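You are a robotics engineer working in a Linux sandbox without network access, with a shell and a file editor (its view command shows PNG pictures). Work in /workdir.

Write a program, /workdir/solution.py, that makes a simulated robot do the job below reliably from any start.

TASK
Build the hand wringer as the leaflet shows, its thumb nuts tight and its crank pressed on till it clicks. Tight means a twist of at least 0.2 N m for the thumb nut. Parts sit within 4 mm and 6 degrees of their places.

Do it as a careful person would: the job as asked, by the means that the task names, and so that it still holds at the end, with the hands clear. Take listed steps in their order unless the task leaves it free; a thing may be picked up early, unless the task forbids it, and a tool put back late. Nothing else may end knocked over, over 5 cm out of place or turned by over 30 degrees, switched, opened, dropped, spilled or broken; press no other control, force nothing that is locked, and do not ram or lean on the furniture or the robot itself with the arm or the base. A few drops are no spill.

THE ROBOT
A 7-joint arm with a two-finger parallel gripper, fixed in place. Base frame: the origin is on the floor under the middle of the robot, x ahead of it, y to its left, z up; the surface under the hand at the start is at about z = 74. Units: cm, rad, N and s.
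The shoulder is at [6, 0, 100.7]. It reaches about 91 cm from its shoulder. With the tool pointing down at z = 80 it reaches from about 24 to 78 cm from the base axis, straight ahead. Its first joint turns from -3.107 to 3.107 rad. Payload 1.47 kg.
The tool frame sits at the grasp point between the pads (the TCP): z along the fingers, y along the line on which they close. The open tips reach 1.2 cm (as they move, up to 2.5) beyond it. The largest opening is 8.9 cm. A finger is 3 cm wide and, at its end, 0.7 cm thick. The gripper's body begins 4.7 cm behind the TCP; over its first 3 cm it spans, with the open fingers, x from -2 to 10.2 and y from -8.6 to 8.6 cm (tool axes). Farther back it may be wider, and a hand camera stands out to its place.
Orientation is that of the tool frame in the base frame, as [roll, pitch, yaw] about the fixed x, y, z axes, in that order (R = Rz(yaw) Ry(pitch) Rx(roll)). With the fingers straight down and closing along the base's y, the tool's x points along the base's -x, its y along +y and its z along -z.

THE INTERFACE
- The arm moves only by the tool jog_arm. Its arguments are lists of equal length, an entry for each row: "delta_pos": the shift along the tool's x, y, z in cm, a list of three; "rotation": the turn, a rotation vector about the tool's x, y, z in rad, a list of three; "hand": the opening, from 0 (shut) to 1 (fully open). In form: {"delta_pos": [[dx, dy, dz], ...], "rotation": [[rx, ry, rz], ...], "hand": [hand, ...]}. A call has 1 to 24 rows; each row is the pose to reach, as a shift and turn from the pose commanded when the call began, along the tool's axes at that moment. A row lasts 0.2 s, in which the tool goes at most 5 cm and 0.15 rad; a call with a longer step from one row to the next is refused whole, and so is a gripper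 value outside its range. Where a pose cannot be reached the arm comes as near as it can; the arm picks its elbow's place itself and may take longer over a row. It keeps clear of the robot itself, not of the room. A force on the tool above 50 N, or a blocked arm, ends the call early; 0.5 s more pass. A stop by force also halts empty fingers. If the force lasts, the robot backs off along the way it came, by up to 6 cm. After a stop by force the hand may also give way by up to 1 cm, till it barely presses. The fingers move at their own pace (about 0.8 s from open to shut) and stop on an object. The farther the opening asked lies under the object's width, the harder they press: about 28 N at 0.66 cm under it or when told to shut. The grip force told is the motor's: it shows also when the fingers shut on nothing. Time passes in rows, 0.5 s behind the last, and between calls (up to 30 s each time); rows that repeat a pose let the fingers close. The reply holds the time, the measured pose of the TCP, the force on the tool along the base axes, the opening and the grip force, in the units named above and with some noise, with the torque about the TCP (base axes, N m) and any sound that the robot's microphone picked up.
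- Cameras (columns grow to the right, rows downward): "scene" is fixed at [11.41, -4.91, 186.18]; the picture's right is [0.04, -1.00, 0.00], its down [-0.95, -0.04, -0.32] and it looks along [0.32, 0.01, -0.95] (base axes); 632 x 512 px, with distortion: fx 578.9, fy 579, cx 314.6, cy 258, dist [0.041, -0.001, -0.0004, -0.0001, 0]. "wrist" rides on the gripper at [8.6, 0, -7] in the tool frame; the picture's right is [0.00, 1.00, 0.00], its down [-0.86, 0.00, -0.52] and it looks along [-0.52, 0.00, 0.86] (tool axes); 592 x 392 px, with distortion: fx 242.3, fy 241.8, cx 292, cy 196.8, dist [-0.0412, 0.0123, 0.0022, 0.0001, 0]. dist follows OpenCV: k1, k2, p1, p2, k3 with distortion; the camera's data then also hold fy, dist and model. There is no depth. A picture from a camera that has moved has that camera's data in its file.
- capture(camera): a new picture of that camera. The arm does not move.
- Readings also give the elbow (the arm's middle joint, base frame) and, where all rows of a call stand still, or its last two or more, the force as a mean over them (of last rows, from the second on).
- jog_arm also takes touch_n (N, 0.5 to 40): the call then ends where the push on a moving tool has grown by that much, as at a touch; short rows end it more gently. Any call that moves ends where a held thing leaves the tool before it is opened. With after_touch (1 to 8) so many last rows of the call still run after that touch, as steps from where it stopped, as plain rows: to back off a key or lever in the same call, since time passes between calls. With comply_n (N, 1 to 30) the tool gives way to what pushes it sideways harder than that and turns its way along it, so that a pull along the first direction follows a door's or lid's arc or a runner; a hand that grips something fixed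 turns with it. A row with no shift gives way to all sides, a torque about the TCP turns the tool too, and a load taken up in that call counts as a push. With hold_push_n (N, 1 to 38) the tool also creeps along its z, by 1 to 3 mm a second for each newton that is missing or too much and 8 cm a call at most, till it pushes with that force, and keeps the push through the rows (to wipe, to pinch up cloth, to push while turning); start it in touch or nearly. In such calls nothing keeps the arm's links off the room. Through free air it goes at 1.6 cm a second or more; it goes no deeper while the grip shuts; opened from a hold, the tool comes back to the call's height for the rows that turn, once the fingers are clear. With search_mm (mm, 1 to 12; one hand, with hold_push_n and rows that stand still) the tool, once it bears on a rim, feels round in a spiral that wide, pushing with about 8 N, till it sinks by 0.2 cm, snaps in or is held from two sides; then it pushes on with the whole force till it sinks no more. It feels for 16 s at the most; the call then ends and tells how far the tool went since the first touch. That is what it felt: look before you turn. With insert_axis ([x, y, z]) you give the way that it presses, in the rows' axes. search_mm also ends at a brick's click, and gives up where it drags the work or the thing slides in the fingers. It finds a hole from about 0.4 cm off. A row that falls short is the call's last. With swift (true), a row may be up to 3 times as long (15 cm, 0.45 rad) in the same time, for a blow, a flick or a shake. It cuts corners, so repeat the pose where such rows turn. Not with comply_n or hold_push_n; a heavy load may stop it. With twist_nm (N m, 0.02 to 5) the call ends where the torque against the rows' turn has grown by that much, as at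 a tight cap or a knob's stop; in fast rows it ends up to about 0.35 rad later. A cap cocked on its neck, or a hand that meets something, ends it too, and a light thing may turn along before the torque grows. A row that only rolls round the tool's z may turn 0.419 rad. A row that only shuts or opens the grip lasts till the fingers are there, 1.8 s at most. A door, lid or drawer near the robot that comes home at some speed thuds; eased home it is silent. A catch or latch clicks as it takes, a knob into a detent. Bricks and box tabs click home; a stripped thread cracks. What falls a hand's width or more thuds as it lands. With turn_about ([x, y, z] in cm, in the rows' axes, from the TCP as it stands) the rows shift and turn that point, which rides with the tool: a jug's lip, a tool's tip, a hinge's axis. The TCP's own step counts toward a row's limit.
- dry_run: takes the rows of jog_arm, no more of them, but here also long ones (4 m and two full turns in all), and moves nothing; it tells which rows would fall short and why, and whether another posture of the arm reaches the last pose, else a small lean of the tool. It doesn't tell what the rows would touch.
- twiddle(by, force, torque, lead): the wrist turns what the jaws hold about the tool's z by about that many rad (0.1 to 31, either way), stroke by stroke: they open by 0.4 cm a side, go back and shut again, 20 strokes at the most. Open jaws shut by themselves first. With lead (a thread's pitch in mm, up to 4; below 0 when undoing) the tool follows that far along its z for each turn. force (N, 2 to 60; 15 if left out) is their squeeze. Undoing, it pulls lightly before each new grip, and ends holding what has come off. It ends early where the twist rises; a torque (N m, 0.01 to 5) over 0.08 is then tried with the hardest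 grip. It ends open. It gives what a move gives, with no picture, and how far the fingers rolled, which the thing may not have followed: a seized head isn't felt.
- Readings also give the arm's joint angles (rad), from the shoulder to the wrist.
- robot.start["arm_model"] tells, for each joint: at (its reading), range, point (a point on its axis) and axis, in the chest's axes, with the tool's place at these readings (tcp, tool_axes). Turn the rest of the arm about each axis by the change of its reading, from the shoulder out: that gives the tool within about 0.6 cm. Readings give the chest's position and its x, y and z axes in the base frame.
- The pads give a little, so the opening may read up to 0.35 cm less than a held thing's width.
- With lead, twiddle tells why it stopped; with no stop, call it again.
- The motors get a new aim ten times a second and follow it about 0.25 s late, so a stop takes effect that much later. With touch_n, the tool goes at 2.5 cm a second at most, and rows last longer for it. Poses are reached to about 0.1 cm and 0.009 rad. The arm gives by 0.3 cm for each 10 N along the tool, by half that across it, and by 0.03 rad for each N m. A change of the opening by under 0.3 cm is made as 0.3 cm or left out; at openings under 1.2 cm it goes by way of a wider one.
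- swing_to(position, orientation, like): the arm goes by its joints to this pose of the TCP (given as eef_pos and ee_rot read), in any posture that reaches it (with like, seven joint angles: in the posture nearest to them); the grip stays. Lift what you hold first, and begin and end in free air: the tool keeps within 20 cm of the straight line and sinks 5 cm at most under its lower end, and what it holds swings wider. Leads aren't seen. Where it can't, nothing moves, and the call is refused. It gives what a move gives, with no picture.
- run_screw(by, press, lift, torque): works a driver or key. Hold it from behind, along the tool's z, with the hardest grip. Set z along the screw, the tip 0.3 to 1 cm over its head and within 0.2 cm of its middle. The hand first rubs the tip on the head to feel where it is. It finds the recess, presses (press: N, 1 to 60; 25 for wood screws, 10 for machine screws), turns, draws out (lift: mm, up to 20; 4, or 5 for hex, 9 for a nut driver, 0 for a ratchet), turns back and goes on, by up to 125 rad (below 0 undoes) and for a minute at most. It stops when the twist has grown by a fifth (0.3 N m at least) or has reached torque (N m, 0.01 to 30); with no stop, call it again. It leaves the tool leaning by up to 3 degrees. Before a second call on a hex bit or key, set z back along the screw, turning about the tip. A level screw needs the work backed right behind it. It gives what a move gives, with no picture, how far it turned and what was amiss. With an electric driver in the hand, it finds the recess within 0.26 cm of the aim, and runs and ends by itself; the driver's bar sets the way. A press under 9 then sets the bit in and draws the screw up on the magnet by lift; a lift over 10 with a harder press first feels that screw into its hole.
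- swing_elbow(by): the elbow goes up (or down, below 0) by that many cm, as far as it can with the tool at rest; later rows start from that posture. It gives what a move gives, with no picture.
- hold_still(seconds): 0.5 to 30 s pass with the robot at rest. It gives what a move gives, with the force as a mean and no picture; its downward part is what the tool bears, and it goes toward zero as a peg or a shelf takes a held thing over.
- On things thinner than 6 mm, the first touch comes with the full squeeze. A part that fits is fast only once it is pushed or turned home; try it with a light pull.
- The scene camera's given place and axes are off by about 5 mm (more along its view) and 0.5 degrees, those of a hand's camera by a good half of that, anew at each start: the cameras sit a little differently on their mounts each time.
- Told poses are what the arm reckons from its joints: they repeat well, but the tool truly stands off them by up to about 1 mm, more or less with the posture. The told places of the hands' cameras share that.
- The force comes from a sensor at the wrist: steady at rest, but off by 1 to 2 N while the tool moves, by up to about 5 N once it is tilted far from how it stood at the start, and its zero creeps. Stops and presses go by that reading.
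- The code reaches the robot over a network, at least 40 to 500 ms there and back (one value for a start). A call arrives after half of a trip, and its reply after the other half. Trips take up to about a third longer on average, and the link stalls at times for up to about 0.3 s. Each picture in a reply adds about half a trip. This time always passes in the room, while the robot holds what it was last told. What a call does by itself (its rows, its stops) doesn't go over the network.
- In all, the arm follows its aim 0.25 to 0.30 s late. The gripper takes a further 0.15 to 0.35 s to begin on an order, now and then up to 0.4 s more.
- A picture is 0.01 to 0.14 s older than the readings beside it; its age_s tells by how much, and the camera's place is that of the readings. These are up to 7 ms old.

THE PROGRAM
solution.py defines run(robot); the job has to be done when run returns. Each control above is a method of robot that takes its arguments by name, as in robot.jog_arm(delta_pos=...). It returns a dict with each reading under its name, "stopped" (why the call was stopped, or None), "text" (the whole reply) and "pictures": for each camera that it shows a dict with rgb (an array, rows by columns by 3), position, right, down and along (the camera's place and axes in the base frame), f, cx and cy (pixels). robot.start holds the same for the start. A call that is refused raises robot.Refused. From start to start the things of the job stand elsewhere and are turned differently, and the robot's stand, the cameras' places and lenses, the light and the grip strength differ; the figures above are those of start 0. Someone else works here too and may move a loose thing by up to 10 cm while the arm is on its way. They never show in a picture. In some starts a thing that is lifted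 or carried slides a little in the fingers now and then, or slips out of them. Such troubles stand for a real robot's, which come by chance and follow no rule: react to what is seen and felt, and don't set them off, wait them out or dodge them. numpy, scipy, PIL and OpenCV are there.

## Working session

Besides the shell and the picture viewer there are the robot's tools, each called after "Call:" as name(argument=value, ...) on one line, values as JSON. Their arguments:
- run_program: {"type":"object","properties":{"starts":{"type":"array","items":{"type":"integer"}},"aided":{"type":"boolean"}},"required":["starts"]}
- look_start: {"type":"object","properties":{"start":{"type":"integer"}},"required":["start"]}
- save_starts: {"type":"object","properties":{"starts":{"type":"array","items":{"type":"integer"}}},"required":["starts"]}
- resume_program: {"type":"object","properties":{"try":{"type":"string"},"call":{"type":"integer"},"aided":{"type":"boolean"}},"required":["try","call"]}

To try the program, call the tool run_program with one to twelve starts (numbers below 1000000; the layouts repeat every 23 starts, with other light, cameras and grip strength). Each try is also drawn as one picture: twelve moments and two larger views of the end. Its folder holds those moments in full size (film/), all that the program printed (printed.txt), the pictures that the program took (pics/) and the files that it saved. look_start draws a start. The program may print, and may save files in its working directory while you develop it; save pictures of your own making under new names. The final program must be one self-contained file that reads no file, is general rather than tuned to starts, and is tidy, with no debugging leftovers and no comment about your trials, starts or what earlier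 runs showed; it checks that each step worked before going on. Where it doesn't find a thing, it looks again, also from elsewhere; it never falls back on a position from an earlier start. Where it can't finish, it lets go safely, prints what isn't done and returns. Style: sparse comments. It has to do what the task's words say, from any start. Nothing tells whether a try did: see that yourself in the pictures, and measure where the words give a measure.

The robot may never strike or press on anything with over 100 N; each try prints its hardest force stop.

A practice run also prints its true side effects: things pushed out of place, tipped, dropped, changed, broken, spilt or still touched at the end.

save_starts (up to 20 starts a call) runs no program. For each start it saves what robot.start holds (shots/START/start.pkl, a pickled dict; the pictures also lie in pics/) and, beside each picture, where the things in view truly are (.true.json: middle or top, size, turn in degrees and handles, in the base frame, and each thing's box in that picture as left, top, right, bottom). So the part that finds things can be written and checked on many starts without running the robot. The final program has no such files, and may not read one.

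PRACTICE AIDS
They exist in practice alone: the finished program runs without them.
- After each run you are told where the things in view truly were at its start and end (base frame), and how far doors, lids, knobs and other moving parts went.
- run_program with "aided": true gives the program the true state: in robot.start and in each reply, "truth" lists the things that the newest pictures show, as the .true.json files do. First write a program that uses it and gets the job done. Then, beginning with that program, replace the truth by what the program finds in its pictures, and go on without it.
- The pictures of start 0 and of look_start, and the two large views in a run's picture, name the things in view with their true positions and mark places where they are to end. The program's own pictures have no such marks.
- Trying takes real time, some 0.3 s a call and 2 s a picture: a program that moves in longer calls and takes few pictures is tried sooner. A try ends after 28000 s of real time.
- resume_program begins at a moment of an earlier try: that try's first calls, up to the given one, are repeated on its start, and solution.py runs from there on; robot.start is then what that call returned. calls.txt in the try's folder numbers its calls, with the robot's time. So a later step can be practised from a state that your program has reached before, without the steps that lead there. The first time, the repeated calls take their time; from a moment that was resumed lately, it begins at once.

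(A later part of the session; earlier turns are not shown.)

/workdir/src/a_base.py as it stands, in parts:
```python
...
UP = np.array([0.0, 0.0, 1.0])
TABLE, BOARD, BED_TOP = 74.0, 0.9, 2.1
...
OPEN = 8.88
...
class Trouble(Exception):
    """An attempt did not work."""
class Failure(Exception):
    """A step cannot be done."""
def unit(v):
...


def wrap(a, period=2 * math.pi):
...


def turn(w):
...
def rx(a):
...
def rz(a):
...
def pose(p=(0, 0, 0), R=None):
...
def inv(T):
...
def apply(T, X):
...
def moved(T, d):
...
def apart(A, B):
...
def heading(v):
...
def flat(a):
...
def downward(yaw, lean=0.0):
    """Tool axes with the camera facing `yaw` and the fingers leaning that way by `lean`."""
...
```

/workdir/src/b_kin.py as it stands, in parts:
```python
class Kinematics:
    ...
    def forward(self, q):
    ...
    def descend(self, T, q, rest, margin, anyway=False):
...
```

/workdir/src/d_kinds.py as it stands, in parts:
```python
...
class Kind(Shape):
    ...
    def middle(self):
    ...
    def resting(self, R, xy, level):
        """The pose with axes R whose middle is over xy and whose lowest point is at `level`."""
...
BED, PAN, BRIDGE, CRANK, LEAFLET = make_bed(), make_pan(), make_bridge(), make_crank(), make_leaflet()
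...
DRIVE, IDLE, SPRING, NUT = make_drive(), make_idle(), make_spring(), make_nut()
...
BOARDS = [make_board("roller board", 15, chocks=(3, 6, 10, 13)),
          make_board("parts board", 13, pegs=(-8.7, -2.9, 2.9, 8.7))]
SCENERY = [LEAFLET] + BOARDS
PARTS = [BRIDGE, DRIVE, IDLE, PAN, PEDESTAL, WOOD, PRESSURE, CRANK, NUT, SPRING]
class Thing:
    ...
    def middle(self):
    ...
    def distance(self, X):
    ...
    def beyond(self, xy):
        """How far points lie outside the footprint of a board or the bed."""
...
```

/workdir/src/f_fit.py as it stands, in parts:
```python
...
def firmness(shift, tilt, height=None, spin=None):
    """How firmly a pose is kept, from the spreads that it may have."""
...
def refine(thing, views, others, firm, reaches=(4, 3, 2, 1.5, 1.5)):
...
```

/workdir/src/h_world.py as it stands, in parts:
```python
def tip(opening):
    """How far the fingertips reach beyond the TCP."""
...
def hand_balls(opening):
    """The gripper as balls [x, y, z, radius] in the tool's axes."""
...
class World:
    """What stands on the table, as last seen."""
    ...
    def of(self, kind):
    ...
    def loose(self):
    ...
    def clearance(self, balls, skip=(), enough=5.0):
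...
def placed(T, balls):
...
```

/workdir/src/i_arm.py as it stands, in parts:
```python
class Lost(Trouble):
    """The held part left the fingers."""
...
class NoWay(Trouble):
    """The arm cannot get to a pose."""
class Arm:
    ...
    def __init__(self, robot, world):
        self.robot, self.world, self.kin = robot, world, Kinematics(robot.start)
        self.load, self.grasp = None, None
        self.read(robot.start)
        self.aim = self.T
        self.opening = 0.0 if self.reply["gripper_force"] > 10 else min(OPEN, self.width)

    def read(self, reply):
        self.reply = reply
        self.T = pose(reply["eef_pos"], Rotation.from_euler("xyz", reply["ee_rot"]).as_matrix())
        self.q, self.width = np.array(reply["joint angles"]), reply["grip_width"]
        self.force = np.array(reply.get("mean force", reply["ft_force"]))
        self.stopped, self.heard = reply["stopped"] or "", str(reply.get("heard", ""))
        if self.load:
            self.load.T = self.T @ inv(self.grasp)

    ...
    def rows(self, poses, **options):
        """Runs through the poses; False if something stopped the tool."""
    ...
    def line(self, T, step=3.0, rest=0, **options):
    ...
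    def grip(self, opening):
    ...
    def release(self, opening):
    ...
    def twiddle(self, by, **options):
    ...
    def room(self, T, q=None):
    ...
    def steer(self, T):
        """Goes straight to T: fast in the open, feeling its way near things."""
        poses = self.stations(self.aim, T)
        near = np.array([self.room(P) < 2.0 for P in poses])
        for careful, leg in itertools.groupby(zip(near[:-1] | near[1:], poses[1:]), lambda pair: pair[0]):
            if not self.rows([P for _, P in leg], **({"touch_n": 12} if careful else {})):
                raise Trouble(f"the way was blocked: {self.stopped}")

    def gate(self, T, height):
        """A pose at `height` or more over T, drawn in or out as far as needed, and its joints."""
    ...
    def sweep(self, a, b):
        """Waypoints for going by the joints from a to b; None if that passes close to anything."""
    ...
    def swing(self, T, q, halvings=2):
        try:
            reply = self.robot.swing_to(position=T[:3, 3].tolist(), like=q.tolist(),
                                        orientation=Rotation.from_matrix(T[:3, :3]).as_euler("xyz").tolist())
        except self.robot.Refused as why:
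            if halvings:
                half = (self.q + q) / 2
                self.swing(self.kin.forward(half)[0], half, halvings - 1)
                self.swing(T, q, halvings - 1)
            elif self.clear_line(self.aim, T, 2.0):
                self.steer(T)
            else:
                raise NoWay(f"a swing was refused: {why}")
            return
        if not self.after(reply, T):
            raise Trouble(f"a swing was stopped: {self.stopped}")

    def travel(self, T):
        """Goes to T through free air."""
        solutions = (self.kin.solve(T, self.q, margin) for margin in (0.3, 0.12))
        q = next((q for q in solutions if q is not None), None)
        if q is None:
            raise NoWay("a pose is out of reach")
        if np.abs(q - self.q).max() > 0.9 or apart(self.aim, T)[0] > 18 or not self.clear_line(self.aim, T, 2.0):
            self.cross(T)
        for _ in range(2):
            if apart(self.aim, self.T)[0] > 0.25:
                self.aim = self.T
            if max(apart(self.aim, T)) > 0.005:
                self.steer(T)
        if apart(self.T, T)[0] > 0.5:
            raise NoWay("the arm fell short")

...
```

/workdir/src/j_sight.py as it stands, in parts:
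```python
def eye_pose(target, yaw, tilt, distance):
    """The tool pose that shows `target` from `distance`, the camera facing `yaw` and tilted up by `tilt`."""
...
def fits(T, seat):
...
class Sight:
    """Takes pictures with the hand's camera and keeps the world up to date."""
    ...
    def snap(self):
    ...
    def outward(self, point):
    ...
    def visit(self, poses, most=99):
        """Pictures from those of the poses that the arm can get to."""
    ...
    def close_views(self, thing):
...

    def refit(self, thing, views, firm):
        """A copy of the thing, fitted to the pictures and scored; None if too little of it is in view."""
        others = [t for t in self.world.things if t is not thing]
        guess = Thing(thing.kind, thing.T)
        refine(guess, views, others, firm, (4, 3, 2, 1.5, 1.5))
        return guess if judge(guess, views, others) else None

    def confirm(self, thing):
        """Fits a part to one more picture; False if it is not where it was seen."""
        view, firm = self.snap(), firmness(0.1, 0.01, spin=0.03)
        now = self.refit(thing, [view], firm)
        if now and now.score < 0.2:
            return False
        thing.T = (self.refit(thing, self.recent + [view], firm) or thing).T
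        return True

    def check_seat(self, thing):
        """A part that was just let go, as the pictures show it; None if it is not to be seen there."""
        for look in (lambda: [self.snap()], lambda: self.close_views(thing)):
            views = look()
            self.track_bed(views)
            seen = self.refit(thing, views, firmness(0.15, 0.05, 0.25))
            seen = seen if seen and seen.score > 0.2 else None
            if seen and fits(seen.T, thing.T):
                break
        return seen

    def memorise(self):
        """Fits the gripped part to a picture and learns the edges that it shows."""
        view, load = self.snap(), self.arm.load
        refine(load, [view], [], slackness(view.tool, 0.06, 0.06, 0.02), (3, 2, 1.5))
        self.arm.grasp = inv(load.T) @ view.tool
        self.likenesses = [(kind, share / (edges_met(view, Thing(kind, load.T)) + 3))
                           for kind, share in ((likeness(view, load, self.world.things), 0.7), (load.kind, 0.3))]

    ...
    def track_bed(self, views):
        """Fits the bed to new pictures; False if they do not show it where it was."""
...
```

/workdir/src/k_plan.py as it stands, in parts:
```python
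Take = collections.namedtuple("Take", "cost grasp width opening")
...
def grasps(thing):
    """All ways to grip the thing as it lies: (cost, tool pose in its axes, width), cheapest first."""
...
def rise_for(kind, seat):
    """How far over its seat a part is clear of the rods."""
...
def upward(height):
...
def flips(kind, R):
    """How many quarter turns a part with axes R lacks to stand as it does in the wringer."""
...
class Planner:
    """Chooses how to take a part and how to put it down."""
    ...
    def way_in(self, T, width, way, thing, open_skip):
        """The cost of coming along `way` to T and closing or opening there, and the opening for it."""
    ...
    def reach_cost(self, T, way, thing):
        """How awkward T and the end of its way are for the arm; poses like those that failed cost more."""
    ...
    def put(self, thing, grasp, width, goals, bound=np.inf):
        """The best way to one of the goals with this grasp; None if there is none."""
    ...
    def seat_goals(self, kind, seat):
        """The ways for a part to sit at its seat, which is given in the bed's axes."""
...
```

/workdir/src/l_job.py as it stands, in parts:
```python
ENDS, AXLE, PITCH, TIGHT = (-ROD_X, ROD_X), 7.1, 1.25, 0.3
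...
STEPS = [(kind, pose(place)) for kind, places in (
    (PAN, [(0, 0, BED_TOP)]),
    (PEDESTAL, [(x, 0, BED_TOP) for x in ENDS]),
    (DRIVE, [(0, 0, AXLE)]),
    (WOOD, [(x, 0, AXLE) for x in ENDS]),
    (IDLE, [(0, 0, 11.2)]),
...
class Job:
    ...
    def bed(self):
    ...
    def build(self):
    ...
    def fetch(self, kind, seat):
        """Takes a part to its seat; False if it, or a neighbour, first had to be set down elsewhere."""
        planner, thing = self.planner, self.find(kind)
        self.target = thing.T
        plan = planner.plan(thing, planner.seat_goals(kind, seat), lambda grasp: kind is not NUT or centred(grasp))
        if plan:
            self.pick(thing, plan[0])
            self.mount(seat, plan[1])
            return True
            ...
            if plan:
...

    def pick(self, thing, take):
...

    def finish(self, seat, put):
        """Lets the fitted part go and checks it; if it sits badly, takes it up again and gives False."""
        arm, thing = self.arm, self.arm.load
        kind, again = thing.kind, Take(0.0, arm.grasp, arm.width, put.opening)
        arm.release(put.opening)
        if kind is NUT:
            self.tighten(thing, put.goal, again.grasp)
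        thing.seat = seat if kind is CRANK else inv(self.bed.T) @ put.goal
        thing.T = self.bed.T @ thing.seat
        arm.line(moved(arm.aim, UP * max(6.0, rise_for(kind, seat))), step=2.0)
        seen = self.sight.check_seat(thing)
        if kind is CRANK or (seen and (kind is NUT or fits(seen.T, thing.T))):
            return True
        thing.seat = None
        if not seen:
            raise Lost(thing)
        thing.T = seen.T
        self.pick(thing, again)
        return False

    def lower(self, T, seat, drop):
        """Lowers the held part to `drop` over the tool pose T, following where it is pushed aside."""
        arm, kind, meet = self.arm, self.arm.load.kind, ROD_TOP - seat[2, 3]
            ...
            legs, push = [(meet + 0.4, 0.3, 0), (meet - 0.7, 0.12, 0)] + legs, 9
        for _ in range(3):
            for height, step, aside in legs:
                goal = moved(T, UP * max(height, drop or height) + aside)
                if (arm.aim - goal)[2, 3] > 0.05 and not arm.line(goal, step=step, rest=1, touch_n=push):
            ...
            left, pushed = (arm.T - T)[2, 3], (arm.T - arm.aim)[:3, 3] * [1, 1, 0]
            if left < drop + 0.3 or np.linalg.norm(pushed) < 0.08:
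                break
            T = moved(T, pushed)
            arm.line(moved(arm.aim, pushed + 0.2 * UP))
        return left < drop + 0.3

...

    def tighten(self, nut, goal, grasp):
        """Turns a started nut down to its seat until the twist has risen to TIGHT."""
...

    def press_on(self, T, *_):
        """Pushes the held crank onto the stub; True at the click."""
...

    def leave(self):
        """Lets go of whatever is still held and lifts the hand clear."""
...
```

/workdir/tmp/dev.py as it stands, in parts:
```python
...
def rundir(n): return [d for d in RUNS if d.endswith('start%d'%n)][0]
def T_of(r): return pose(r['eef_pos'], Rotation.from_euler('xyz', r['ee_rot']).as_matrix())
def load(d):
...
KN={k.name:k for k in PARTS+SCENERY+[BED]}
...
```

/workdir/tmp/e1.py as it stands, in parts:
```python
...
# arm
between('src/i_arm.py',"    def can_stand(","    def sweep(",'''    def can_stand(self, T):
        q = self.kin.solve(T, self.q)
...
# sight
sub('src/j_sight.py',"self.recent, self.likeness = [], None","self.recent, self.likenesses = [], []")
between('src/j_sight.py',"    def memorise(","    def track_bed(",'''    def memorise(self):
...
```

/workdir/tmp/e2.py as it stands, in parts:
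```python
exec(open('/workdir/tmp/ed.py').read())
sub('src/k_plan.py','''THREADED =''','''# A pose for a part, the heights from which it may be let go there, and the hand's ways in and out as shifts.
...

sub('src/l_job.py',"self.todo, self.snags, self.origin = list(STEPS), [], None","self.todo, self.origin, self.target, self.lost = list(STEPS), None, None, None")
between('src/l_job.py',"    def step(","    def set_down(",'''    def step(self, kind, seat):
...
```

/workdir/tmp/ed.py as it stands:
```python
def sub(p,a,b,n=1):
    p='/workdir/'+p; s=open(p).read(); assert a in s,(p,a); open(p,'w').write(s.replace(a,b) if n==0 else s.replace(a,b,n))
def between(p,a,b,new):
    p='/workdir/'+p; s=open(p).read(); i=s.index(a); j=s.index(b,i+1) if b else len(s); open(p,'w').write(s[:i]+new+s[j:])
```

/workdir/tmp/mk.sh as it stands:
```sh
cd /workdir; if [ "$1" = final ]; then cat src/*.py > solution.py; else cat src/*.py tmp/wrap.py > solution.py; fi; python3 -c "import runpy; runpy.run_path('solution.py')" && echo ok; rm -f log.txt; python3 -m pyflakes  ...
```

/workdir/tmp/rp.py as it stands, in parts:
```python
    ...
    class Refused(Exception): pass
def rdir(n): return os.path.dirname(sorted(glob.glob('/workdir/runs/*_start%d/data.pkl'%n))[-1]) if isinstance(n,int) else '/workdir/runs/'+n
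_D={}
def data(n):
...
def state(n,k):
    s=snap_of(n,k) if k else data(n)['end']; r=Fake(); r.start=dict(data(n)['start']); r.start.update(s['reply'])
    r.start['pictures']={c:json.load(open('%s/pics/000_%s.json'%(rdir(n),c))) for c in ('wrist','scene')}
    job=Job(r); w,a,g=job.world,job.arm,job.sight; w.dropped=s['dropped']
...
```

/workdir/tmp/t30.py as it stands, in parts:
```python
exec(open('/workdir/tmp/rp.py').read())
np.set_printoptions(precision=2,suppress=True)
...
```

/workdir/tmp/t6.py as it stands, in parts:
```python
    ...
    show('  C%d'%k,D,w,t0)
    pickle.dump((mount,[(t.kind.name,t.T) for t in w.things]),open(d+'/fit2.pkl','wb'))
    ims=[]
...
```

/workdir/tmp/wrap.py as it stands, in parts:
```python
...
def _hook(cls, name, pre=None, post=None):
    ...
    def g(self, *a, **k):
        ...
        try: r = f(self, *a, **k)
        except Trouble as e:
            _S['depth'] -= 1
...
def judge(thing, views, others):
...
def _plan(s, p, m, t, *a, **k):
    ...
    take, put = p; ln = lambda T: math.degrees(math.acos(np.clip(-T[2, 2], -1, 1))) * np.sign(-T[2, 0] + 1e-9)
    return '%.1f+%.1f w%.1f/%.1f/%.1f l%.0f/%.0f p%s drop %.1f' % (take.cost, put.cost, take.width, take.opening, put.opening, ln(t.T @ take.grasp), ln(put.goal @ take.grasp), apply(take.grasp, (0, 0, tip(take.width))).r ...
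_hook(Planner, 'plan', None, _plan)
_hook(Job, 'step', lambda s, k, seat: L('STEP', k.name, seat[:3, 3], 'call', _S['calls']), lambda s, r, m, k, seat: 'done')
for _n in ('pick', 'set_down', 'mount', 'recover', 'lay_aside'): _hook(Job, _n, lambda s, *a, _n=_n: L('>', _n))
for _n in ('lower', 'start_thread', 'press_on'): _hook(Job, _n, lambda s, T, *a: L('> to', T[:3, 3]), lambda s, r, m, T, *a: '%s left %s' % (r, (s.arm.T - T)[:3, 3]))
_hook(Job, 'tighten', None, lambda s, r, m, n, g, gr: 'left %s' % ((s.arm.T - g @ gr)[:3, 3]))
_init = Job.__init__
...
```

```bash
cd /workdir && cat > tmp/e3.py <<'EOF'
exec(open('/workdir/tmp/ed.py').read())
between('src/j_sight.py',"    def refit(","    def confirm(",'''    def refit(self, thing, views, firm, higher=0.0):
        """A copy of the thing, fitted to the pictures and scored; None if too little of it is in view."""
        others = [t for t in self.world.things if t is not thing]
        guess = Thing(thing.kind, moved(thing.T, higher * UP))
        refine(guess, views, others, firm, (4, 3, 2, 1.5, 1.5))
        return guess if judge(guess, views, others) else None

''')
between('src/j_sight.py',"    def check_seat(","    def memorise(",'''    def check_seat(self, thing):
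        """A part that was just let go, as the pictures show it; None if it is not to be seen there."""
        for look in (lambda: [self.snap()], lambda: self.close_views(thing)):
            views, seen = look(), None
            self.track_bed(views)
            for higher in (0.0, 0.6, 1.2):
                guess = self.refit(thing, views, firmness(0.15, 0.05, 0.25), higher)
                if guess and guess.score > (seen.score + 0.05 if seen else 0.2):
                    seen = guess
                if seen and fits(seen.T, thing.T):
                    return seen
        return seen

''')
between('src/l_job.py',"    def finish(","    def lower(",'''    def finish(self, seat, put):
        """Lets the fitted part go and checks it; if it sits badly, takes it up again and gives False."""
        arm, thing = self.arm, self.arm.load
        kind, again = thing.kind, Take(0.0, arm.grasp, arm.width, put.opening)
        arm.release(put.opening)
        thing.seat = seat if kind is CRANK else inv(self.bed.T) @ put.goal
        thing.T = self.bed.T @ thing.seat
        if kind is NUT:
            self.screw_down(thing, again)
            return True
        arm.line(moved(arm.aim, UP * max(6.0, rise_for(kind, seat))), step=2.0)
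        seen = self.sight.check_seat(thing)
        if kind is CRANK or (seen and fits(seen.T, thing.T)):
            return True
        thing.seat = None
        if not seen:
            raise Lost(thing)
        thing.T = seen.T
        self.pick(thing, again)
        return False

''')
between('src/l_job.py',"    def tighten(","    def press_on(",'''    def screw_down(self, nut, take):
        """Runs a started nut down to its seat, till it is both felt to be tight and seen to be down."""
        arm = self.arm
        for _ in range(3):
            home = nut.T @ take.grasp
            home = pose([*nut.middle[:2], home[2, 3]], downward(heading(-home[:3, 0])))
            tight = self.tighten(home, np.clip((arm.aim - home)[2, 3], 0.0, 1.0))
            arm.grip(take.opening)
            arm.line(moved(arm.aim, 6 * UP), step=2.0)
            seen = self.sight.check_seat(nut)
            if tight and (not seen or (seen.T - nut.T)[2, 3] < 0.5):
                return
            if not seen:
                raise Lost(nut)
            arm.travel(moved(home, 5 * UP))
            arm.line(moved(home, 0.3 * UP), touch_n=5)
        raise Failure("a thumb nut does not come tight")

    def tighten(self, home, left):
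        """Turns the nut that stands `left` over its seat; True once the twist has risen to TIGHT."""
        arm = self.arm
        arm.line(moved(home, left * UP))
        for _ in range(4):
            arm.twiddle(31, torque=TIGHT, lead=PITCH)
            if "rose to the torque" in arm.stopped or "on nothing" in arm.stopped:
                break
            left = max(0.0, left - arm.reply["fingers rolled"] * 0.1 * PITCH / (2 * math.pi))
            arm.line(moved(arm.aim, UP * (left - (arm.aim - home)[2, 3])), rest=1, touch_n=5)
        return "rose to the torque" in arm.stopped

''')
sub('src/l_job.py','''        for _ in range(3):
            for height, step, aside in legs:''','''        drift = np.zeros(3)
        for _ in range(3):
            for height, step, aside in legs:''')
sub('src/l_job.py','''                goal = moved(T, UP * max(height, drop or height) + aside)''','''                goal = moved(T, UP * max(height, drop or height) + aside + drift)''')
sub('src/l_job.py','''            if left < drop + 0.3 or np.linalg.norm(pushed) < 0.08:
                break
            T = moved(T, pushed)
''','''            drift += pushed
            if left < drop + 0.3 or np.linalg.norm(pushed) < 0.08 or np.linalg.norm(drift) > 0.35:
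                break
''')
sub('tmp/wrap.py',"_hook(Job, 'tighten', None, lambda s, r, m, n, g, gr: 'left %s' % ((s.arm.T - g @ gr)[:3, 3]))","_hook(Job, 'tighten', None, lambda s, r, m, h, l: '%s left %s' % (r, (s.arm.T - h)[:3, 3]))")
sub('tmp/wrap.py',"except Trouble as e:","except (Trouble, Failure) as e:")
sub('tmp/wrap.py',"'recover', 'lay_aside')","'lay_aside')")
EOF
python3 tmp/e3.py; bash tmp/mk.sh; grep -h "^ *lower\|^ *> to" runs/021*/log.txt | grep lower | awk '{print $2}' | sort | uniq -c; grep -h -B6 "lower True" runs/021*/log.txt | grep -c TOUCH
```

```text
ok
     35 False
    147 True
81
```

```bash
cd /workdir && cat > tmp/e4.py <<'EOF'
exec(open('/workdir/tmp/ed.py').read())
sub('src/i_arm.py','''                raise Trouble(f"the way was blocked: {self.stopped}")

    def gate''','''                self.line(moved(self.aim, 1.5 * unit((poses[0] - poses[-1])[:3, 3])), step=0.5)
                raise NoWay("the way was blocked")

    def gate''')
sub('src/i_arm.py','raise Trouble(f"a swing was stopped','raise NoWay(f"a swing was stopped')
EOF
python3 tmp/e4.py
cat > tmp/sim.py <<'EOF'
# kinematic simulation: sim.py SEED world...   (world = start number with fit2.pkl or data.pkl)
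__name__='x'
exec(open('/workdir/tmp/rp.py').read())
def world_of(n):
    if n<200:
        d=rundir(n); D=pickle.load(open(d+'/data.pkl','rb')); m,th=pickle.load(open(d+'/fit2.pkl','rb')); st=dict(D['start'])
    else:
        D=data(n); s=[s for s in D['snaps'] if s['n']==9][0]; th=[(t[0],t[1]) for t in s['things']]; st=dict(D['start']); d=rdir(n)
    st['pictures']={c:json.load(open('%s/pics/000_%s.json'%(d,c))) for c in ('wrist','scene')}
    st.setdefault('stopped',None)
    return st,[Thing(KN[a],T) for a,T in th]
NOTES=[]
def note(*a): NOTES.append(' '.join(str(x) for x in a))
class Sim:
    class Refused(Exception): pass
    def __init__(s,st):
        s.start=st; s.kin=Kinematics(st); s.q=np.array(st['joint angles']); s.T=s.aim=T_of(st); s.w=8.88; s.job=None; s.calls=0; s.t=0
        s.q=s.kin.descend(s.T,s.q,s.q,0,True)
    def reply(s,stopped=None):
        s.calls+=1
        return {'eef_pos':s.T[:3,3].tolist(),'ee_rot':Rotation.from_matrix(s.T[:3,:3]).as_euler('xyz').tolist(),'joint angles':s.q.tolist(),'grip_width':s.w,'ft_force':[0,0,0],'stopped':stopped,'gripper_force':0,'fingers rolled':18}
    def check(s,T,q,what,lim):
        a=s.job.arm; r=a.room(T,q)
        if r<lim: note('CLOSE %.2f'%r,what,sys._getframe(4).f_code.co_name,s.job.todo and s.job.todo[0][0].name)
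    def jog_arm(s,delta_pos,rotation,hand,**o):
        A=s.aim; caller=sys._getframe(2).f_code.co_name; prev=A
        for d,r in zip(delta_pos,rotation):
            T=A@pose(d,turn(r)); far,ang=apart(prev,T); assert far<5 and ang<.15,(far,ang); prev=T
            s.t+=max(.2,far/2.5 if 'touch_n' in o else 0)
            q=s.kin.descend(T,s.q,s.q,0.02,True); F=s.kin.forward(q)[0]
            if apart(F,T)[0]>.2 or apart(F,T)[1]>.02:
                note('SHORT',caller,sys._getframe(3).f_code.co_name,q); s.q,s.T,s.aim=q,F,F; return s.reply('fell short')
            if np.abs(q-s.q).max()>.6: note('JUMP',caller,s.q,q)
            s.q,s.T,s.aim=q,T,T
            if caller=='steer': s.check(T,q,'steer',0.3)
        s.t+=.7
        s.w=hand[-1]*OPEN if hand[-1]>0 else (s.w if s.job.arm.load else s.job.want)
        return s.reply()
    def swing_to(s,position,orientation,like):
        s.T=s.aim=pose(position,Rotation.from_euler('xyz',orientation).as_matrix()); s.t+=1+np.abs(s.q-like).max(); s.q=np.array(like)
        if s.q[1]<-.7: note('LOWQ1',s.q,sys._getframe(4).f_code.co_name)
        return s.reply()
    def twiddle(s,**k): s.w=4; s.t+=140; return s.reply('rose to the torque')
Sight.snap=lambda s:1
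def _look(s,t):
    v=s.close_views(t)
    if len(v)<2: note('VIEWS',len(v),t.kind.name,t.middle)
    return t
Sight.look=_look; Sight.confirm=lambda s,t:True; Sight.memorise=lambda s:None; Sight.check_load=lambda s,v:True; Sight.track_bed=lambda s,v:True
Sight.check_seat=lambda s,t:t
def _survey(s):
    s.arm.grip(OPEN); th=s.world.things; s.world.things=[]
    v=s.sweep(53, 40, (-48, -24, 0, 24, 48)); s.world.things=th; bed=s.world.of(BED)[0]; facing = s.outward(bed.middle) + math.pi
    near = s.visit(eye_pose(bed.T[:3, 3] + 6 * UP, facing + a, 0.35, 31) for a in (-1.9, 0, 1.9))
    if len(v)<5 or len(near)<2: note('SURVEY',len(v),len(near))
Sight.survey=_survey
def _search(s,k): raise Failure('missing '+k[0].name)
Sight.search=_search
def _fit(s,T,seat,drop): return s.arm.line(moved(T,UP*drop))
Job.lower=Job.press_on=_fit
def _thread(s,T,seat,_):
    arm=s.arm; arm.line(moved(T,UP*.85)); axis = pose((T @ inv(arm.grasp))[:3, 3])
    arm.rows([axis @ pose(R=rz(-a)) @ inv(axis) @ arm.aim for a in np.arange(0.1, 1.55, 0.1)]); return True
Job.start_thread=_thread
_pick=Job.pick
def pick(s,t,take): s.want=take.width; return _pick(s,t,take)
Job.pick=pick
_sd=Job.set_down
def sd(s,put):
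    t=s.arm.load; _sd(s,put); t.T=put.goal; note('set down',t.kind.name,'flips',flips(t.kind,t.T[:3,:3]),'drop',put.drop,'%.1f'%put.cost)
Job.set_down=sd
_plan=Planner.plan
def plan(s,t,*a,**k):
    t0=time.process_time(); p=_plan(s,t,*a,**k); dt=time.process_time()-t0
    if not p or dt>6 or p[0].cost+p[1].cost>5.5: note('plan',t.kind.name,'flips',flips(t.kind,t.T[:3,:3]),t.middle.round(0),p and '%.1f+%.1f'%(p[0].cost,p[1].cost),'%.0fs'%dt)
    return p
Planner.plan=plan
_ti=Trouble.__init__
def ti(s,*a): _ti(s,*a); note('!!',a[0],[sys._getframe(i).f_code.co_name for i in (1,2,3)])
Trouble.__init__=ti
def scatter(job,t,rng,drop):
    w=job.world; k=t.kind; bed=job.bed
    for _ in range(200):
        if drop:
            f=rng.random(); xy=(t.middle+f*(bed.middle-t.middle))[:2]+rng.normal(size=2)*3; R=rz(rng.random()*6.3)@k.rests[rng.integers(len(k.rests))]
        else:
            xy=t.middle[:2]+flat(rng.random()*6.3)[:2]*rng.random()*10; R=rz(rng.normal()*.3)@t.T[:3,:3]
        for lv in (TABLE,TABLE+BOARD):
            T=k.resting(R,xy,lv); X=apply(T,k.skin)
            if lv>TABLE and min(b.beyond(xy) for b in w.things if b.kind in BOARDS)>-1: continue
            if all(o.distance(X).min()>-.02 and Thing(k,T).distance(apply(o.T,o.kind.skin)).min()>-.02 for o in w.things if o is not t):
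                t.T=T; return
def simulate(n,seed):
    st,th=world_of(n); r=Sim(st); job=Job(r); r.job=job; job.world.things=th; NOTES.clear(); rng=np.random.default_rng(seed*1000+n); t0=time.process_time()
    for k in PARTS:
        for t in sorted(job.world.of(k),key=lambda t:-t.score)[k.count:]: th.remove(t)
    job.todo=[s for i,s in enumerate(STEPS) if sum(x[0] is s[0] for x in STEPS[:i+1])<=len(job.world.of(s[0]))]
    miss=len(STEPS)-len(job.todo); _step=job.step
    def step(kind,seat):
        c=[t for t in job.world.loose() if t.kind is kind]
        if seed and rng.random()<.5: scatter(job,c[-1],rng,kind.radius<8 and rng.random()<.7)
        _step(kind,seat)
    job.step=step
    try: job.build(); res='ok'
    except (Trouble,Failure) as e: res='FAIL %s %s'%(e,job.todo[0][0].name); pickle.dump((n,[(t.kind.name,t.T,t.seat) for t in job.world.things]),open('/workdir/tmp/fail_%d_%d.pkl'%(n,seed),'wb'))
    job.leave()
    print('==',n,'layout',n%23,'seed',seed,res,'missing',miss,'calls',r.calls,'t%.0f cpu%.0f'%(r.t,time.process_time()-t0))
    for x,g in itertools.groupby(NOTES): print('   ',x[:170],'x%d'%len(list(g)))
    sys.stdout.flush()
if sys.argv[1]!='-':
    for n in sys.argv[2:]: simulate(int(n),int(sys.argv[1]))
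EOF
export OMP_NUM_THREADS=1 OPENBLAS_NUM_THREADS=1; (timeout 550 python3 tmp/sim.py 0 253 254 255 257 258 259 109 233 > tmp/s1.txt 2>&1 &  timeout 550 python3 tmp/sim.py 0 260 261 262 264 265 268 113 240 > tmp/s2.txt 2>&1; wait); cat tmp/s1.txt tmp/s2.txt | head -100
```

```text
== 253 layout 0 seed 0 ok missing 19 calls 10 t20 cpu0
== 254 layout 1 seed 0 ok missing 19 calls 9 t19 cpu0
== 255 layout 2 seed 0 ok missing 19 calls 10 t20 cpu0
== 257 layout 4 seed 0 ok missing 19 calls 9 t18 cpu0
== 258 layout 5 seed 0 ok missing 19 calls 9 t19 cpu0
== 259 layout 6 seed 0 ok missing 19 calls 10 t20 cpu0
== 109 layout 17 seed 0 ok missing 0 calls 335 t1138 cpu140
    plan crank flips 0 [69. 26. 76.] None 0s x1
    plan pedestal block flips 0 [54.  3. 77.] 1.1+0.5 14s x1
    plan wooden block flips 0 [58.  7. 77.] 0.6+0.3 7s x1
    LOWQ1 [ 0.96 -0.73 -0.02  2.79  0.06  1.01 -0.79] visit x1
    LOWQ1 [ 1.05 -0.73  0.02  2.79 -0.06  1.01  0.79] visit x1
    plan spring flips 1 [21. 24. 75.] 3.5+1.9 13s x1
    plan spring flips 0 [44. 19. 76.] 0.8+0.8 34s x1
    LOWQ1 [ 0.82 -0.76 -0.02  2.81  0.06  1.03 -0.79] visit x1
    LOWQ1 [ 0.92 -0.76  0.02  2.81 -0.06  1.03  0.79] visit x1
    plan spring flips 1 [24. 21. 75.] 3.5+2.0 17s x1
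    plan spring flips 0 [63. 17. 76.] 1.1+0.9 21s x1
== 233 layout 3 seed 0 ok missing 19 calls 10 t20 cpu0
== 260 layout 7 seed 0 ok missing 19 calls 10 t20 cpu0
== 261 layout 8 seed 0 ok missing 19 calls 11 t21 cpu0
== 262 layout 9 seed 0 ok missing 19 calls 10 t20 cpu0
== 264 layout 11 seed 0 ok missing 19 calls 9 t19 cpu0
== 265 layout 12 seed 0 ok missing 19 calls 10 t20 cpu0
== 268 layout 15 seed 0 ok missing 19 calls 9 t19 cpu0
== 113 layout 21 seed 0 FAIL it cannot be turned the right way crank missing 1 calls 444 t1174 cpu153
    plan crank flips 0 [72. 30. 76.] None 0s x2
    plan pedestal block flips 0 [75. 21. 77.] 1.6+0.5 18s x1
    plan spring flips 0 [75. 10. 75.] 0.8+0.9 30s x1
    plan spring flips 0 [63. 26. 76.] 1.1+0.8 14s x1
    plan spring flips 0 [55.  2. 75.] 0.8+0.9 13s x1
    plan spring flips 0 [68. 16. 76.] 0.7+0.8 20s x1
    plan crank flips 0 [72. 30. 76.] None 0s x1
    set down crank flips 0 drop 0.4 0.3 x1
    plan crank flips 0 [54. 12. 76.] None 1s x1
    set down crank flips 0 drop 0.4 0.4 x1
    plan crank flips 0 [54. 12. 76.] None 2s x1
    set down crank flips 0 drop 0.4 0.4 x1
    plan crank flips 0 [54. 12. 76.] None 2s x1
    set down crank flips 0 drop 0.4 0.4 x1
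    plan crank flips 0 [54. 12. 76.] None 2s x1
    set down crank flips 0 drop 0.4 0.4 x1
    plan crank flips 0 [54. 12. 76.] None 2s x1
    set down crank flips 0 drop 0.4 0.4 x1
    plan crank flips 0 [54. 12. 76.] None 2s x1
    set down crank flips 0 drop 0.4 0.4 x1
    plan crank flips 0 [54. 12. 76.] None 2s x1
    set down crank flips 0 drop 0.4 0.4 x1
    plan crank flips 0 [54. 12. 76.] None 2s x1
    set down crank flips 0 drop 0.4 0.4 x1
    plan crank flips 0 [54. 12. 76.] None 2s x1
    set down crank flips 0 drop 0.4 0.4 x1
== 240 layout 10 seed 0 ok missing 19 calls 9 t19 cpu0
```

```bash
cd /workdir && sed -i "s/s=\[s for s in D\['snaps'\] if s\['n'\]==9\]\[0\]/s=[s for s in D['snaps'] if len(s['things'])>10][0]/" tmp/sim.py && cat > tmp/t40.py <<'EOF'
import sys; sys.argv=['x','-']
exec(open('/workdir/tmp/sim.py').read())
import cProfile,pstats
for n in (113,109,253,254,255,257,258,259,260,261,262,264,265,268,233,240):
    st,th=world_of(n); r=Sim(st); job=Job(r); r.job=job; job.world.things=th
    out=[]
    for T in (job.bed.T, job.bed.T @ pose(R=rz(math.pi))):
        w=World(); sc=[t for t in th if t.kind in SCENERY]; w.things=[Thing(BED, T)] + [Thing(kind, T @ seat) for kind, seat in STEPS[:-1]]+sc
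        P=Planner(job.arm,w); c=job.world.of(CRANK)[0]; goals=P.seat_goals(*STEPS[-1]); p=_plan(P,c,goals)
        seat=T@STEPS[-1][1]; rel=seat[:3,3]-job.arm.kin.shoulder
        out.append('r%.0f dir%.0f leaf%.1f goals%d %s'%(np.linalg.norm(rel[:2]),math.degrees(wrap(heading(T[:3,0])-heading(rel))),min([t.distance(seat[None,:3,3])[0] for t in sc if t.kind is LEAFLET]+[99]),len(goals),p and '%.1f+%.1f'%(p[0].cost,p[1].cost)))
    print(n,n%23,'crank side',c.T[2,1].round(0),' | '.join(out))
EOF
export OMP_NUM_THREADS=1 OPENBLAS_NUM_THREADS=1; timeout 500 python3 tmp/t40.py 2>&1 | head -30
```

```text
113 21 crank side 1.0 r65 dir-3 leaf10.9 goals4 None | r35 dir175 leaf39.4 goals4 None
109 17 crank side 1.0 r64 dir4 leaf18.6 goals4 None | r34 dir-172 leaf46.6 goals4 1.8+0.8
253 0 crank side 1.0 r53 dir-32 leaf12.0 goals4 1.6+0.2 | r32 dir118 leaf31.4 goals4 1.6+0.4
254 1 crank side 1.0 r41 dir-97 leaf34.4 goals4 None | r54 dir49 leaf28.2 goals4 None
255 2 crank side 1.0 r55 dir-72 leaf16.8 goals4 1.6+0.3 | r54 dir76 leaf21.1 goals4 1.6+0.3
257 4 crank side 1.0 r35 dir156 leaf38.5 goals4 1.7+0.8 | r64 dir-13 leaf10.1 goals4 None
258 5 crank side 1.0 r50 dir64 leaf27.7 goals4 None | r46 dir-79 leaf30.8 goals4 None
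259 6 crank side 1.0 r67 dir-6 leaf10.0 goals3 None | r37 dir169 leaf37.8 goals4 None
260 7 crank side 1.0 r61 dir54 leaf25.9 goals4 None | r50 dir-96 leaf30.2 goals4 None
261 8 crank side 1.0 r58 dir6 leaf9.1 goals2 None | r28 dir-167 leaf35.6 goals4 1.7+0.8
262 9 crank side 1.0 r57 dir-29 leaf9.1 goals2 None | r34 dir126 leaf35.3 goals4 1.8+0.4
264 11 crank side 1.0 r51 dir-8 leaf14.2 goals4 1.7+0.1 | r22 dir161 leaf43.2 goals4 None
265 12 crank side 1.0 r73 dir-5 leaf10.2 goals4 None | r42 dir172 leaf38.7 goals4 None
268 15 crank side 1.0 r57 dir1 leaf7.2 goals0 None | r26 dir-179 leaf35.2 goals4 None
233 3 crank side 1.0 r49 dir57 leaf19.6 goals4 1.7+0.2 | r41 dir-86 leaf22.8 goals4 1.7+0.3
240 10 crank side 1.0 r42 dir70 leaf34.5 goals4 1.7+0.3 | r43 dir-68 leaf30.3 goals4 1.7+0.3
```

```bash
cd /workdir && cat > tmp/t41.py <<'EOF'
import sys; a=sys.argv[1:]; sys.argv=['x','-']
exec(open('/workdir/tmp/sim.py').read())
n=int(a[0]); st,th=world_of(n); r=Sim(st); job=Job(r); r.job=job; job.world.things=th
T=job.bed.T
w=World(); w.things=[Thing(BED, T)] + [Thing(kind, T @ seat) for kind, seat in STEPS[:-1]]
c=job.world.of(CRANK)[0]; print(c.middle, 'r',np.linalg.norm((c.middle-job.arm.kin.shoulder)[:2]))
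S=T@STEPS[-1][1]
for cost,g,wd in grasps(c):
    G=c.T@g; lean=math.degrees(math.asin(g[0,2])); cam=g[0,0]
    take=job.planner.reach_cost(G,upward(5),c), job.planner.way_in(G,wd,upward(5),c,[])[0]
    P=max((S@pose(R=rx(a))@g for a in (1.57,-1.57)),key=lambda P:-P[2,2])
    cl=[w.clearance(placed(moved(P,o*T[:3,0]+u*UP),hand_balls(7.4)),enough=3) for o,u in ((0,0),(1.25,0),(2.5,0),(0,3),(0,6),(2.5,3),(2.5,6))]
    print('%.1f fingers-out %.0f cam-out %.0f'%(cost,lean,np.sign(cam)),apply(g,(0,0,tip(wd))).round(1),np.array(take),np.array(cl),'%.1f'%Planner(job.arm,w).reach_cost(P,upward(6),c))
EOF
export OMP_NUM_THREADS=1 OPENBLAS_NUM_THREADS=1; timeout 500 python3 tmp/t41.py 254 2>&1 | head -60
```

```text
[69.08 33.23 76.03] r 71.28962632757154
1.0 fingers-out -12 cam-out -1 [ 2.1 -0.5 -2.3] [inf inf] [-1.48 -1.49 -1.49  1.51  3.    1.51  3.  ] 0.3
1.0 fingers-out -12 cam-out 1 [ 2.1 -0.5 -2.3] [inf inf] [0.86 1.22 2.24 2.55 3.   3.   3.  ] 0.3
1.0 fingers-out 0 cam-out 1 [ 2.2 -0.7 -2.3] [0.31  inf] [-0.87  0.38  1.62  1.75  3.    2.9   3.  ] 0.2
1.0 fingers-out 0 cam-out -1 [ 2.2 -0.7 -2.3] [0.39  inf] [-1.71 -1.71 -1.84 -0.23  2.35 -0.38  2.62] 0.2
1.0 fingers-out 12 cam-out -1 [ 1.9 -0.5 -2.3] [0.31  inf] [-1.87 -0.77 -1.04 -0.92  0.58 -0.8   0.74] 0.2
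1.0 fingers-out 12 cam-out 1 [ 1.9 -0.5 -2.3] [0.27  inf] [-1.87 -1.5  -1.    0.48  1.63  0.83  3.  ] 0.4
1.1 fingers-out 12 cam-out 1 [ 2.3 -0.5 -2.3] [0.27 1.1 ] [-1.54 -1.5  -0.69  0.79  1.91  0.94  3.  ] 0.4
1.1 fingers-out 12 cam-out -1 [ 2.3 -0.5 -2.3] [0.31 1.1 ] [-1.54 -0.77 -1.4  -0.92  0.58 -0.8   0.9 ] 0.2
1.1 fingers-out 0 cam-out -1 [ 1.8 -0.7 -2.3] [0.38  inf] [-1.71 -1.71 -1.71 -0.3   2.06 -0.38  2.62] 0.2
1.1 fingers-out 0 cam-out 1 [ 1.8 -0.7 -2.3] [0.29  inf] [-1.26 -0.02  1.22  1.72  2.72  2.63  3.  ] 0.2
1.1 fingers-out -12 cam-out 1 [ 1.7 -0.5 -2.3] [inf inf] [0.63 1.01 1.88 2.48 2.76 3.   3.  ] 0.3
1.1 fingers-out -12 cam-out -1 [ 1.7 -0.5 -2.3] [inf inf] [-1.24 -1.49 -1.49  1.55  2.76  1.51  3.  ] 0.3
1.3 fingers-out 21 cam-out 1 [ 2.4 -0.3 -2.3] [0.33 1.14] [-2.49 -1.93 -1.72 -0.37  1.07 -0.11  2.89] 0.5
1.3 fingers-out 21 cam-out -1 [ 2.4 -0.3 -2.3] [0.33 1.14] [-2.49 -1.93 -1.67 -1.72 -0.71 -1.72 -0.67] 0.3
1.5 fingers-out 21 cam-out 1 [ 2.  -0.3 -2.3] [0.33  inf] [-2.49 -2.32 -1.72 -0.77  0.9  -0.11  2.67] 0.5
1.5 fingers-out 21 cam-out -1 [ 2.  -0.3 -2.3] [0.33  inf] [-2.49 -2.32 -1.67 -1.72 -0.71 -1.72 -0.71] 0.3
1.5 fingers-out -21 cam-out 1 [ 1.6 -0.3 -2.3] [inf inf] [0.69 1.07 1.91 2.68 2.8  3.   3.  ] 0.3
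1.5 fingers-out -21 cam-out -1 [ 1.6 -0.3 -2.3] [inf inf] [-0.31 -0.31  0.11  2.68  2.8   2.85  3.  ] 0.5
1.7 fingers-out 30 cam-out 1 [ 2.1 -0.1 -2.3] [0.39  inf] [-1.78 -2.21 -2.1  -1.52  0.33 -1.24  1.68] 0.6
1.7 fingers-out 30 cam-out -1 [ 2.1 -0.1 -2.3] [0.35  inf] [-2.2  -2.21 -2.2  -1.32 -1.18 -0.72 -1.18] 0.3
1.8 fingers-out 30 cam-out -1 [ 2.5 -0.1 -2.3] [0.35 1.13] [-2.2  -2.22 -2.2  -1.33 -1.18 -0.72 -1.18] 0.3
1.8 fingers-out 30 cam-out 1 [ 2.5 -0.1 -2.3] [0.39 1.13] [-1.98 -2.22 -1.99 -1.49  0.34 -1.24  1.76] 0.6
1.9 fingers-out 37 cam-out -1 [ 2.2  0.1 -2.3] [0.37  inf] [-2.4  -2.4  -2.4  -1.81 -1.72 -1.81 -1.72] 0.3
1.9 fingers-out 37 cam-out 1 [ 2.2  0.1 -2.3] [0.44  inf] [-2.4  -2.4  -2.4  -1.32 -0.14 -1.15  0.8 ] 0.7
2.0 fingers-out 45 cam-out 1 [ 2.3  0.2 -2.3] [0.5 inf] [-2.99 -2.99 -2.95 -1.84 -0.79 -2.09  0.15] 0.8
2.0 fingers-out 45 cam-out -1 [ 2.3  0.2 -2.3] [0.39  inf] [-2.99 -2.99 -2.95 -2.16 -1.12 -2.16 -0.87] 0.3
2.1 fingers-out -21 cam-out 1 [ 2.  -0.3 -2.3] [ inf 1.13] [0.9  1.26 2.26 2.89 3.   3.   3.  ] 0.3
2.1 fingers-out -21 cam-out -1 [ 2.  -0.3 -2.3] [ inf 1.13] [-0.31 -0.26  0.37  2.69  3.    2.97  3.  ] 0.5
2.1 fingers-out 37 cam-out 1 [ 2.6  0.1 -2.3] [0.44  inf] [-2.4  -2.4  -2.4  -1.37 -0.14 -1.18  0.73] 0.7
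2.1 fingers-out 37 cam-out -1 [ 2.6  0.1 -2.3] [0.37  inf] [-2.4  -2.4  -2.4  -1.81 -1.72 -1.81 -1.72] 0.3
2.4 fingers-out 45 cam-out -1 [ 2.7  0.2 -2.3] [0.39  inf] [-2.99 -2.99 -2.79 -2.16 -1.22 -2.26 -0.87] 0.3
2.4 fingers-out 45 cam-out 1 [ 2.7  0.2 -2.3] [0.5 inf] [-2.99 -2.99 -2.79 -1.49 -0.79 -2.26 -0.18] 0.8
2.6 fingers-out -30 cam-out 1 [ 1.5 -0.1 -2.3] [ inf 0.97] [0.86 1.24 2.03 2.67 2.84 3.   3.  ] 0.3
2.6 fingers-out -30 cam-out -1 [ 1.5 -0.1 -2.3] [ inf 0.97] [0.64 1.21 2.03 2.67 2.84 3.   3.  ] 0.6
2.9 fingers-out 60 cam-out 1 [ 2.4  0.5 -2.3] [0.64  inf] [-3.9  -3.9  -3.9  -3.08 -1.96 -3.08 -1.57] inf
2.9 fingers-out 60 cam-out -1 [ 2.4  0.5 -2.3] [0.42  inf] [-3.9  -3.9  -3.9  -3.08 -2.06 -3.08 -2.06] inf
3.0 fingers-out 60 cam-out 1 [ 2.8  0.5 -2.3] [0.64  inf] [-3.9  -3.9  -3.9  -3.08 -1.96 -3.08 -1.57] inf
3.0 fingers-out 60 cam-out -1 [ 2.8  0.5 -2.3] [0.42  inf] [-3.9  -3.9  -3.9  -3.08 -2.06 -3.08 -2.06] inf
4.2 fingers-out -60 cam-out 1 [ 1.2  0.5 -2.3] [inf inf] [1.08 1.8  2.63 2.43 3.   3.   3.  ] 0.3
4.2 fingers-out -60 cam-out -1 [ 1.2  0.5 -2.3] [inf 0.9] [1.08 1.8  2.75 2.43 3.   3.   3.  ] 0.9
```

```bash
cd /workdir && cat > tmp/t40.py <<'EOF'
import sys; sys.argv=['x','-']
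exec(open('/workdir/tmp/sim.py').read())
for n in (113,109,253,254,255,257,258,259,260,261,262,264,265,268,233,240):
    st,th=world_of(n); r=Sim(st); job=Job(r); r.job=job; job.world.things=th
    out=[]
    for T in (job.bed.T, job.bed.T @ pose(R=rz(math.pi))):
        w=World(); sc=[t for t in th if t.kind in SCENERY]; w.things=[Thing(BED, T)] + [Thing(kind, T @ seat) for kind, seat in STEPS[:-1]]+sc
        P=Planner(job.arm,w); c=job.world.of(CRANK)[0]; goals=P.seat_goals(*STEPS[-1]); p=_plan(P,c,goals)
        res=[]
        for cost,g,wd in grasps(c):
            put=P.put(c,g,wd,goals) if goals else None
            if put: res.append((round(float(cost+put.cost),1),round(math.degrees(math.asin(g[0,2]))),int(np.sign(g[0,0]))))
        seat=T@STEPS[-1][1]; rel=seat[:3,3]-job.arm.kin.shoulder
        out.append('r%.0f dir%.0f leaf%.1f %s %s'%(np.linalg.norm(rel[:2]),math.degrees(wrap(heading(T[:3,0])-heading(rel))),min([t.distance(seat[None,:3,3])[0] for t in sc if t.kind is LEAFLET]+[99]),p and '%.1f'%(p[0].cost+p[1].cost),sorted(res)[:2]+[len(res)]))
    print(n,n%23,' | '.join(out))
EOF
export OMP_NUM_THREADS=1 OPENBLAS_NUM_THREADS=1; timeout 560 python3 tmp/t40.py 2>&1 | head -30
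```

```text
113 21 r65 dir-3 leaf10.9 None [0] | r35 dir175 leaf39.4 None [(2.1, -12, 1), (2.9, -12, 1), 4]
109 17 r64 dir4 leaf18.6 None [0] | r34 dir-172 leaf46.6 2.6 [(1.7, -12, 1), (2.6, -12, 1), 6]
253 0 r53 dir-32 leaf12.0 1.8 [(1.1, -12, 1), (2.0, -12, 1), 5] | r32 dir118 leaf31.4 2.0 [(1.4, -12, 1), (2.2, -12, 1), 8]
254 1 r41 dir-97 leaf34.4 None [(1.3, -12, 1), (2.1, -12, 1), 8] | r54 dir49 leaf28.2 None [(1.2, -12, 1), (2.0, -12, 1), 6]
255 2 r55 dir-72 leaf16.8 1.9 [(1.3, -12, 1), (2.1, -12, 1), 8] | r54 dir76 leaf21.1 1.9 [(1.3, -12, 1), (2.1, -12, 1), 8]
257 4 r35 dir156 leaf38.5 2.5 [(1.7, -12, 1), (2.6, -12, 1), 4] | r64 dir-13 leaf10.1 None [0]
258 5 r50 dir64 leaf27.7 None [(1.2, -12, 1), (2.0, -12, 1), 8] | r46 dir-79 leaf30.8 None [(1.3, -12, 1), (2.1, -12, 1), 8]
259 6 r67 dir-6 leaf10.0 None [0] | r37 dir169 leaf37.8 None [(2.0, -12, 1), (2.8, -12, 1), 6]
260 7 r61 dir54 leaf25.9 None [(1.2, -12, 1), (2.0, -12, 1), 6] | r50 dir-96 leaf30.2 None [(1.3, -12, 1), (2.1, -12, 1), 8]
261 8 r58 dir6 leaf9.1 None [0] | r28 dir-167 leaf35.6 2.4 [(1.7, -12, 1), (2.5, -12, 1), 4]
262 9 r57 dir-29 leaf9.1 None [0] | r34 dir126 leaf35.3 2.2 [(1.4, -12, 1), (2.2, -12, 1), 8]
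264 11 r51 dir-8 leaf14.2 1.8 [(1.1, -12, 1), (1.9, -12, 1), 3] | r22 dir161 leaf43.2 None [0]
265 12 r73 dir-5 leaf10.2 None [0] | r42 dir172 leaf38.7 None [(2.2, -12, 1), (2.9, -12, 1), 6]
268 15 r57 dir1 leaf7.2 None [0] | r26 dir-179 leaf35.2 None [0]
233 3 r49 dir57 leaf19.6 1.9 [(1.2, -12, 1), (2.0, -12, 1), 8] | r41 dir-86 leaf22.8 2.0 [(1.3, -12, 1), (2.1, -12, 1), 8]
240 10 r42 dir70 leaf34.5 2.0 [(1.2, -12, 1), (2.0, -12, 1), 8] | r43 dir-68 leaf30.3 2.0 [(1.2, -12, 1), (2.0, -12, 1), 8]
```

```bash
cd /workdir && ls runs/021_start255 runs/021_start255/film | head -40; for f in runs/0{18,21}*/printed.txt; do echo $f $(cut -c1-150 $f | head -2); done; cat > tmp/t42.py <<'EOF'
__name__='x'
exec(open('/workdir/tmp/rp.py').read())
for d in sorted(glob.glob('/workdir/runs/0[12][81]*/data.pkl')):
    n=d.split('/')[-2]; D=data(n); s=D['snaps'][-1]
    if D['end']['todo']>1: continue
    j=state(n,0); B=inv(j.bed.T)
    for s in D['snaps'][-3:]:
      for t in s['truth']:
        if 'crank' in t['name']: print(n,D['end']['todo'],s['n'],s['by'],apply(B,t['centre']),{k:v for k,v in t.items() if k in('tilt','turn','size','yaw')})
EOF
python3 tmp/t42.py
```

```text
runs/021_start255:
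calls.txt
data.pkl
film
film.png
log.txt
pics
printed.txt
solution.py

runs/021_start255/film:
00_0s.png
01_46s.png
02_95s.png
03_145s.png
04_212s.png
05_340s.png
06_472s.png
07_737s.png
08_890s.png
09_1088s.png
10_1370s.png
11_1645s.png
runs/018_start230/printed.txt Not done (the drip pan cannot be gripped): drip pan, pedestal block, pedestal block, drive roller, wooden block, wooden block, idle roller, pressure b
runs/018_start233/printed.txt
runs/018_start236/printed.txt Not done (a swing was refused: it found no way there; nothing moved): pedestal block, drive roller, wooden block, wooden block, idle roller, pressure ~^^^^^^^^^^^^^^^
runs/018_start240/printed.txt
runs/021_start253/printed.txt Not done (a swing was refused: it found no way there; nothing moved): wooden block, idle roller, pressure block, pressure block, spring, spring, sprin
runs/021_start254/printed.txt Not done (the way was blocked: stopped in row 1: the force on the tool passed its limit at 62 N (the readings are from after the stop); the commanded
runs/021_start255/printed.txt
runs/021_start257/printed.txt Not done (the thumb nut slipped out of the fingers): thumb nut, thumb nut, thumb nut, crank
runs/021_start258/printed.txt
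runs/021_start259/printed.txt Not done (a pose is out of reach): crank
runs/021_start260/printed.txt Not done (the bridge cannot be gripped): bridge, thumb nut, thumb nut, thumb nut, thumb nut, crank
runs/021_start261/printed.txt Not done (the thumb nut cannot be turned the right way): thumb nut, crank
runs/021_start262/printed.txt Not done (the crank is nowhere to be seen): crank
runs/021_start264/printed.txt Not done (the spring cannot be gripped): spring, bridge, thumb nut, thumb nut, thumb nut, thumb nut, crank
runs/021_start265/printed.txt Not done (a pose is out of reach): wooden block, idle roller, pressure block, pressure block, spring, spring, spring, spring, bridge, thumb nut, thumb
runs/021_start268/printed.txt Not done (the way was blocked: stopped in row 5: the force on the tool passed its limit at 59 N (the readings are from after the stop); the commanded
```

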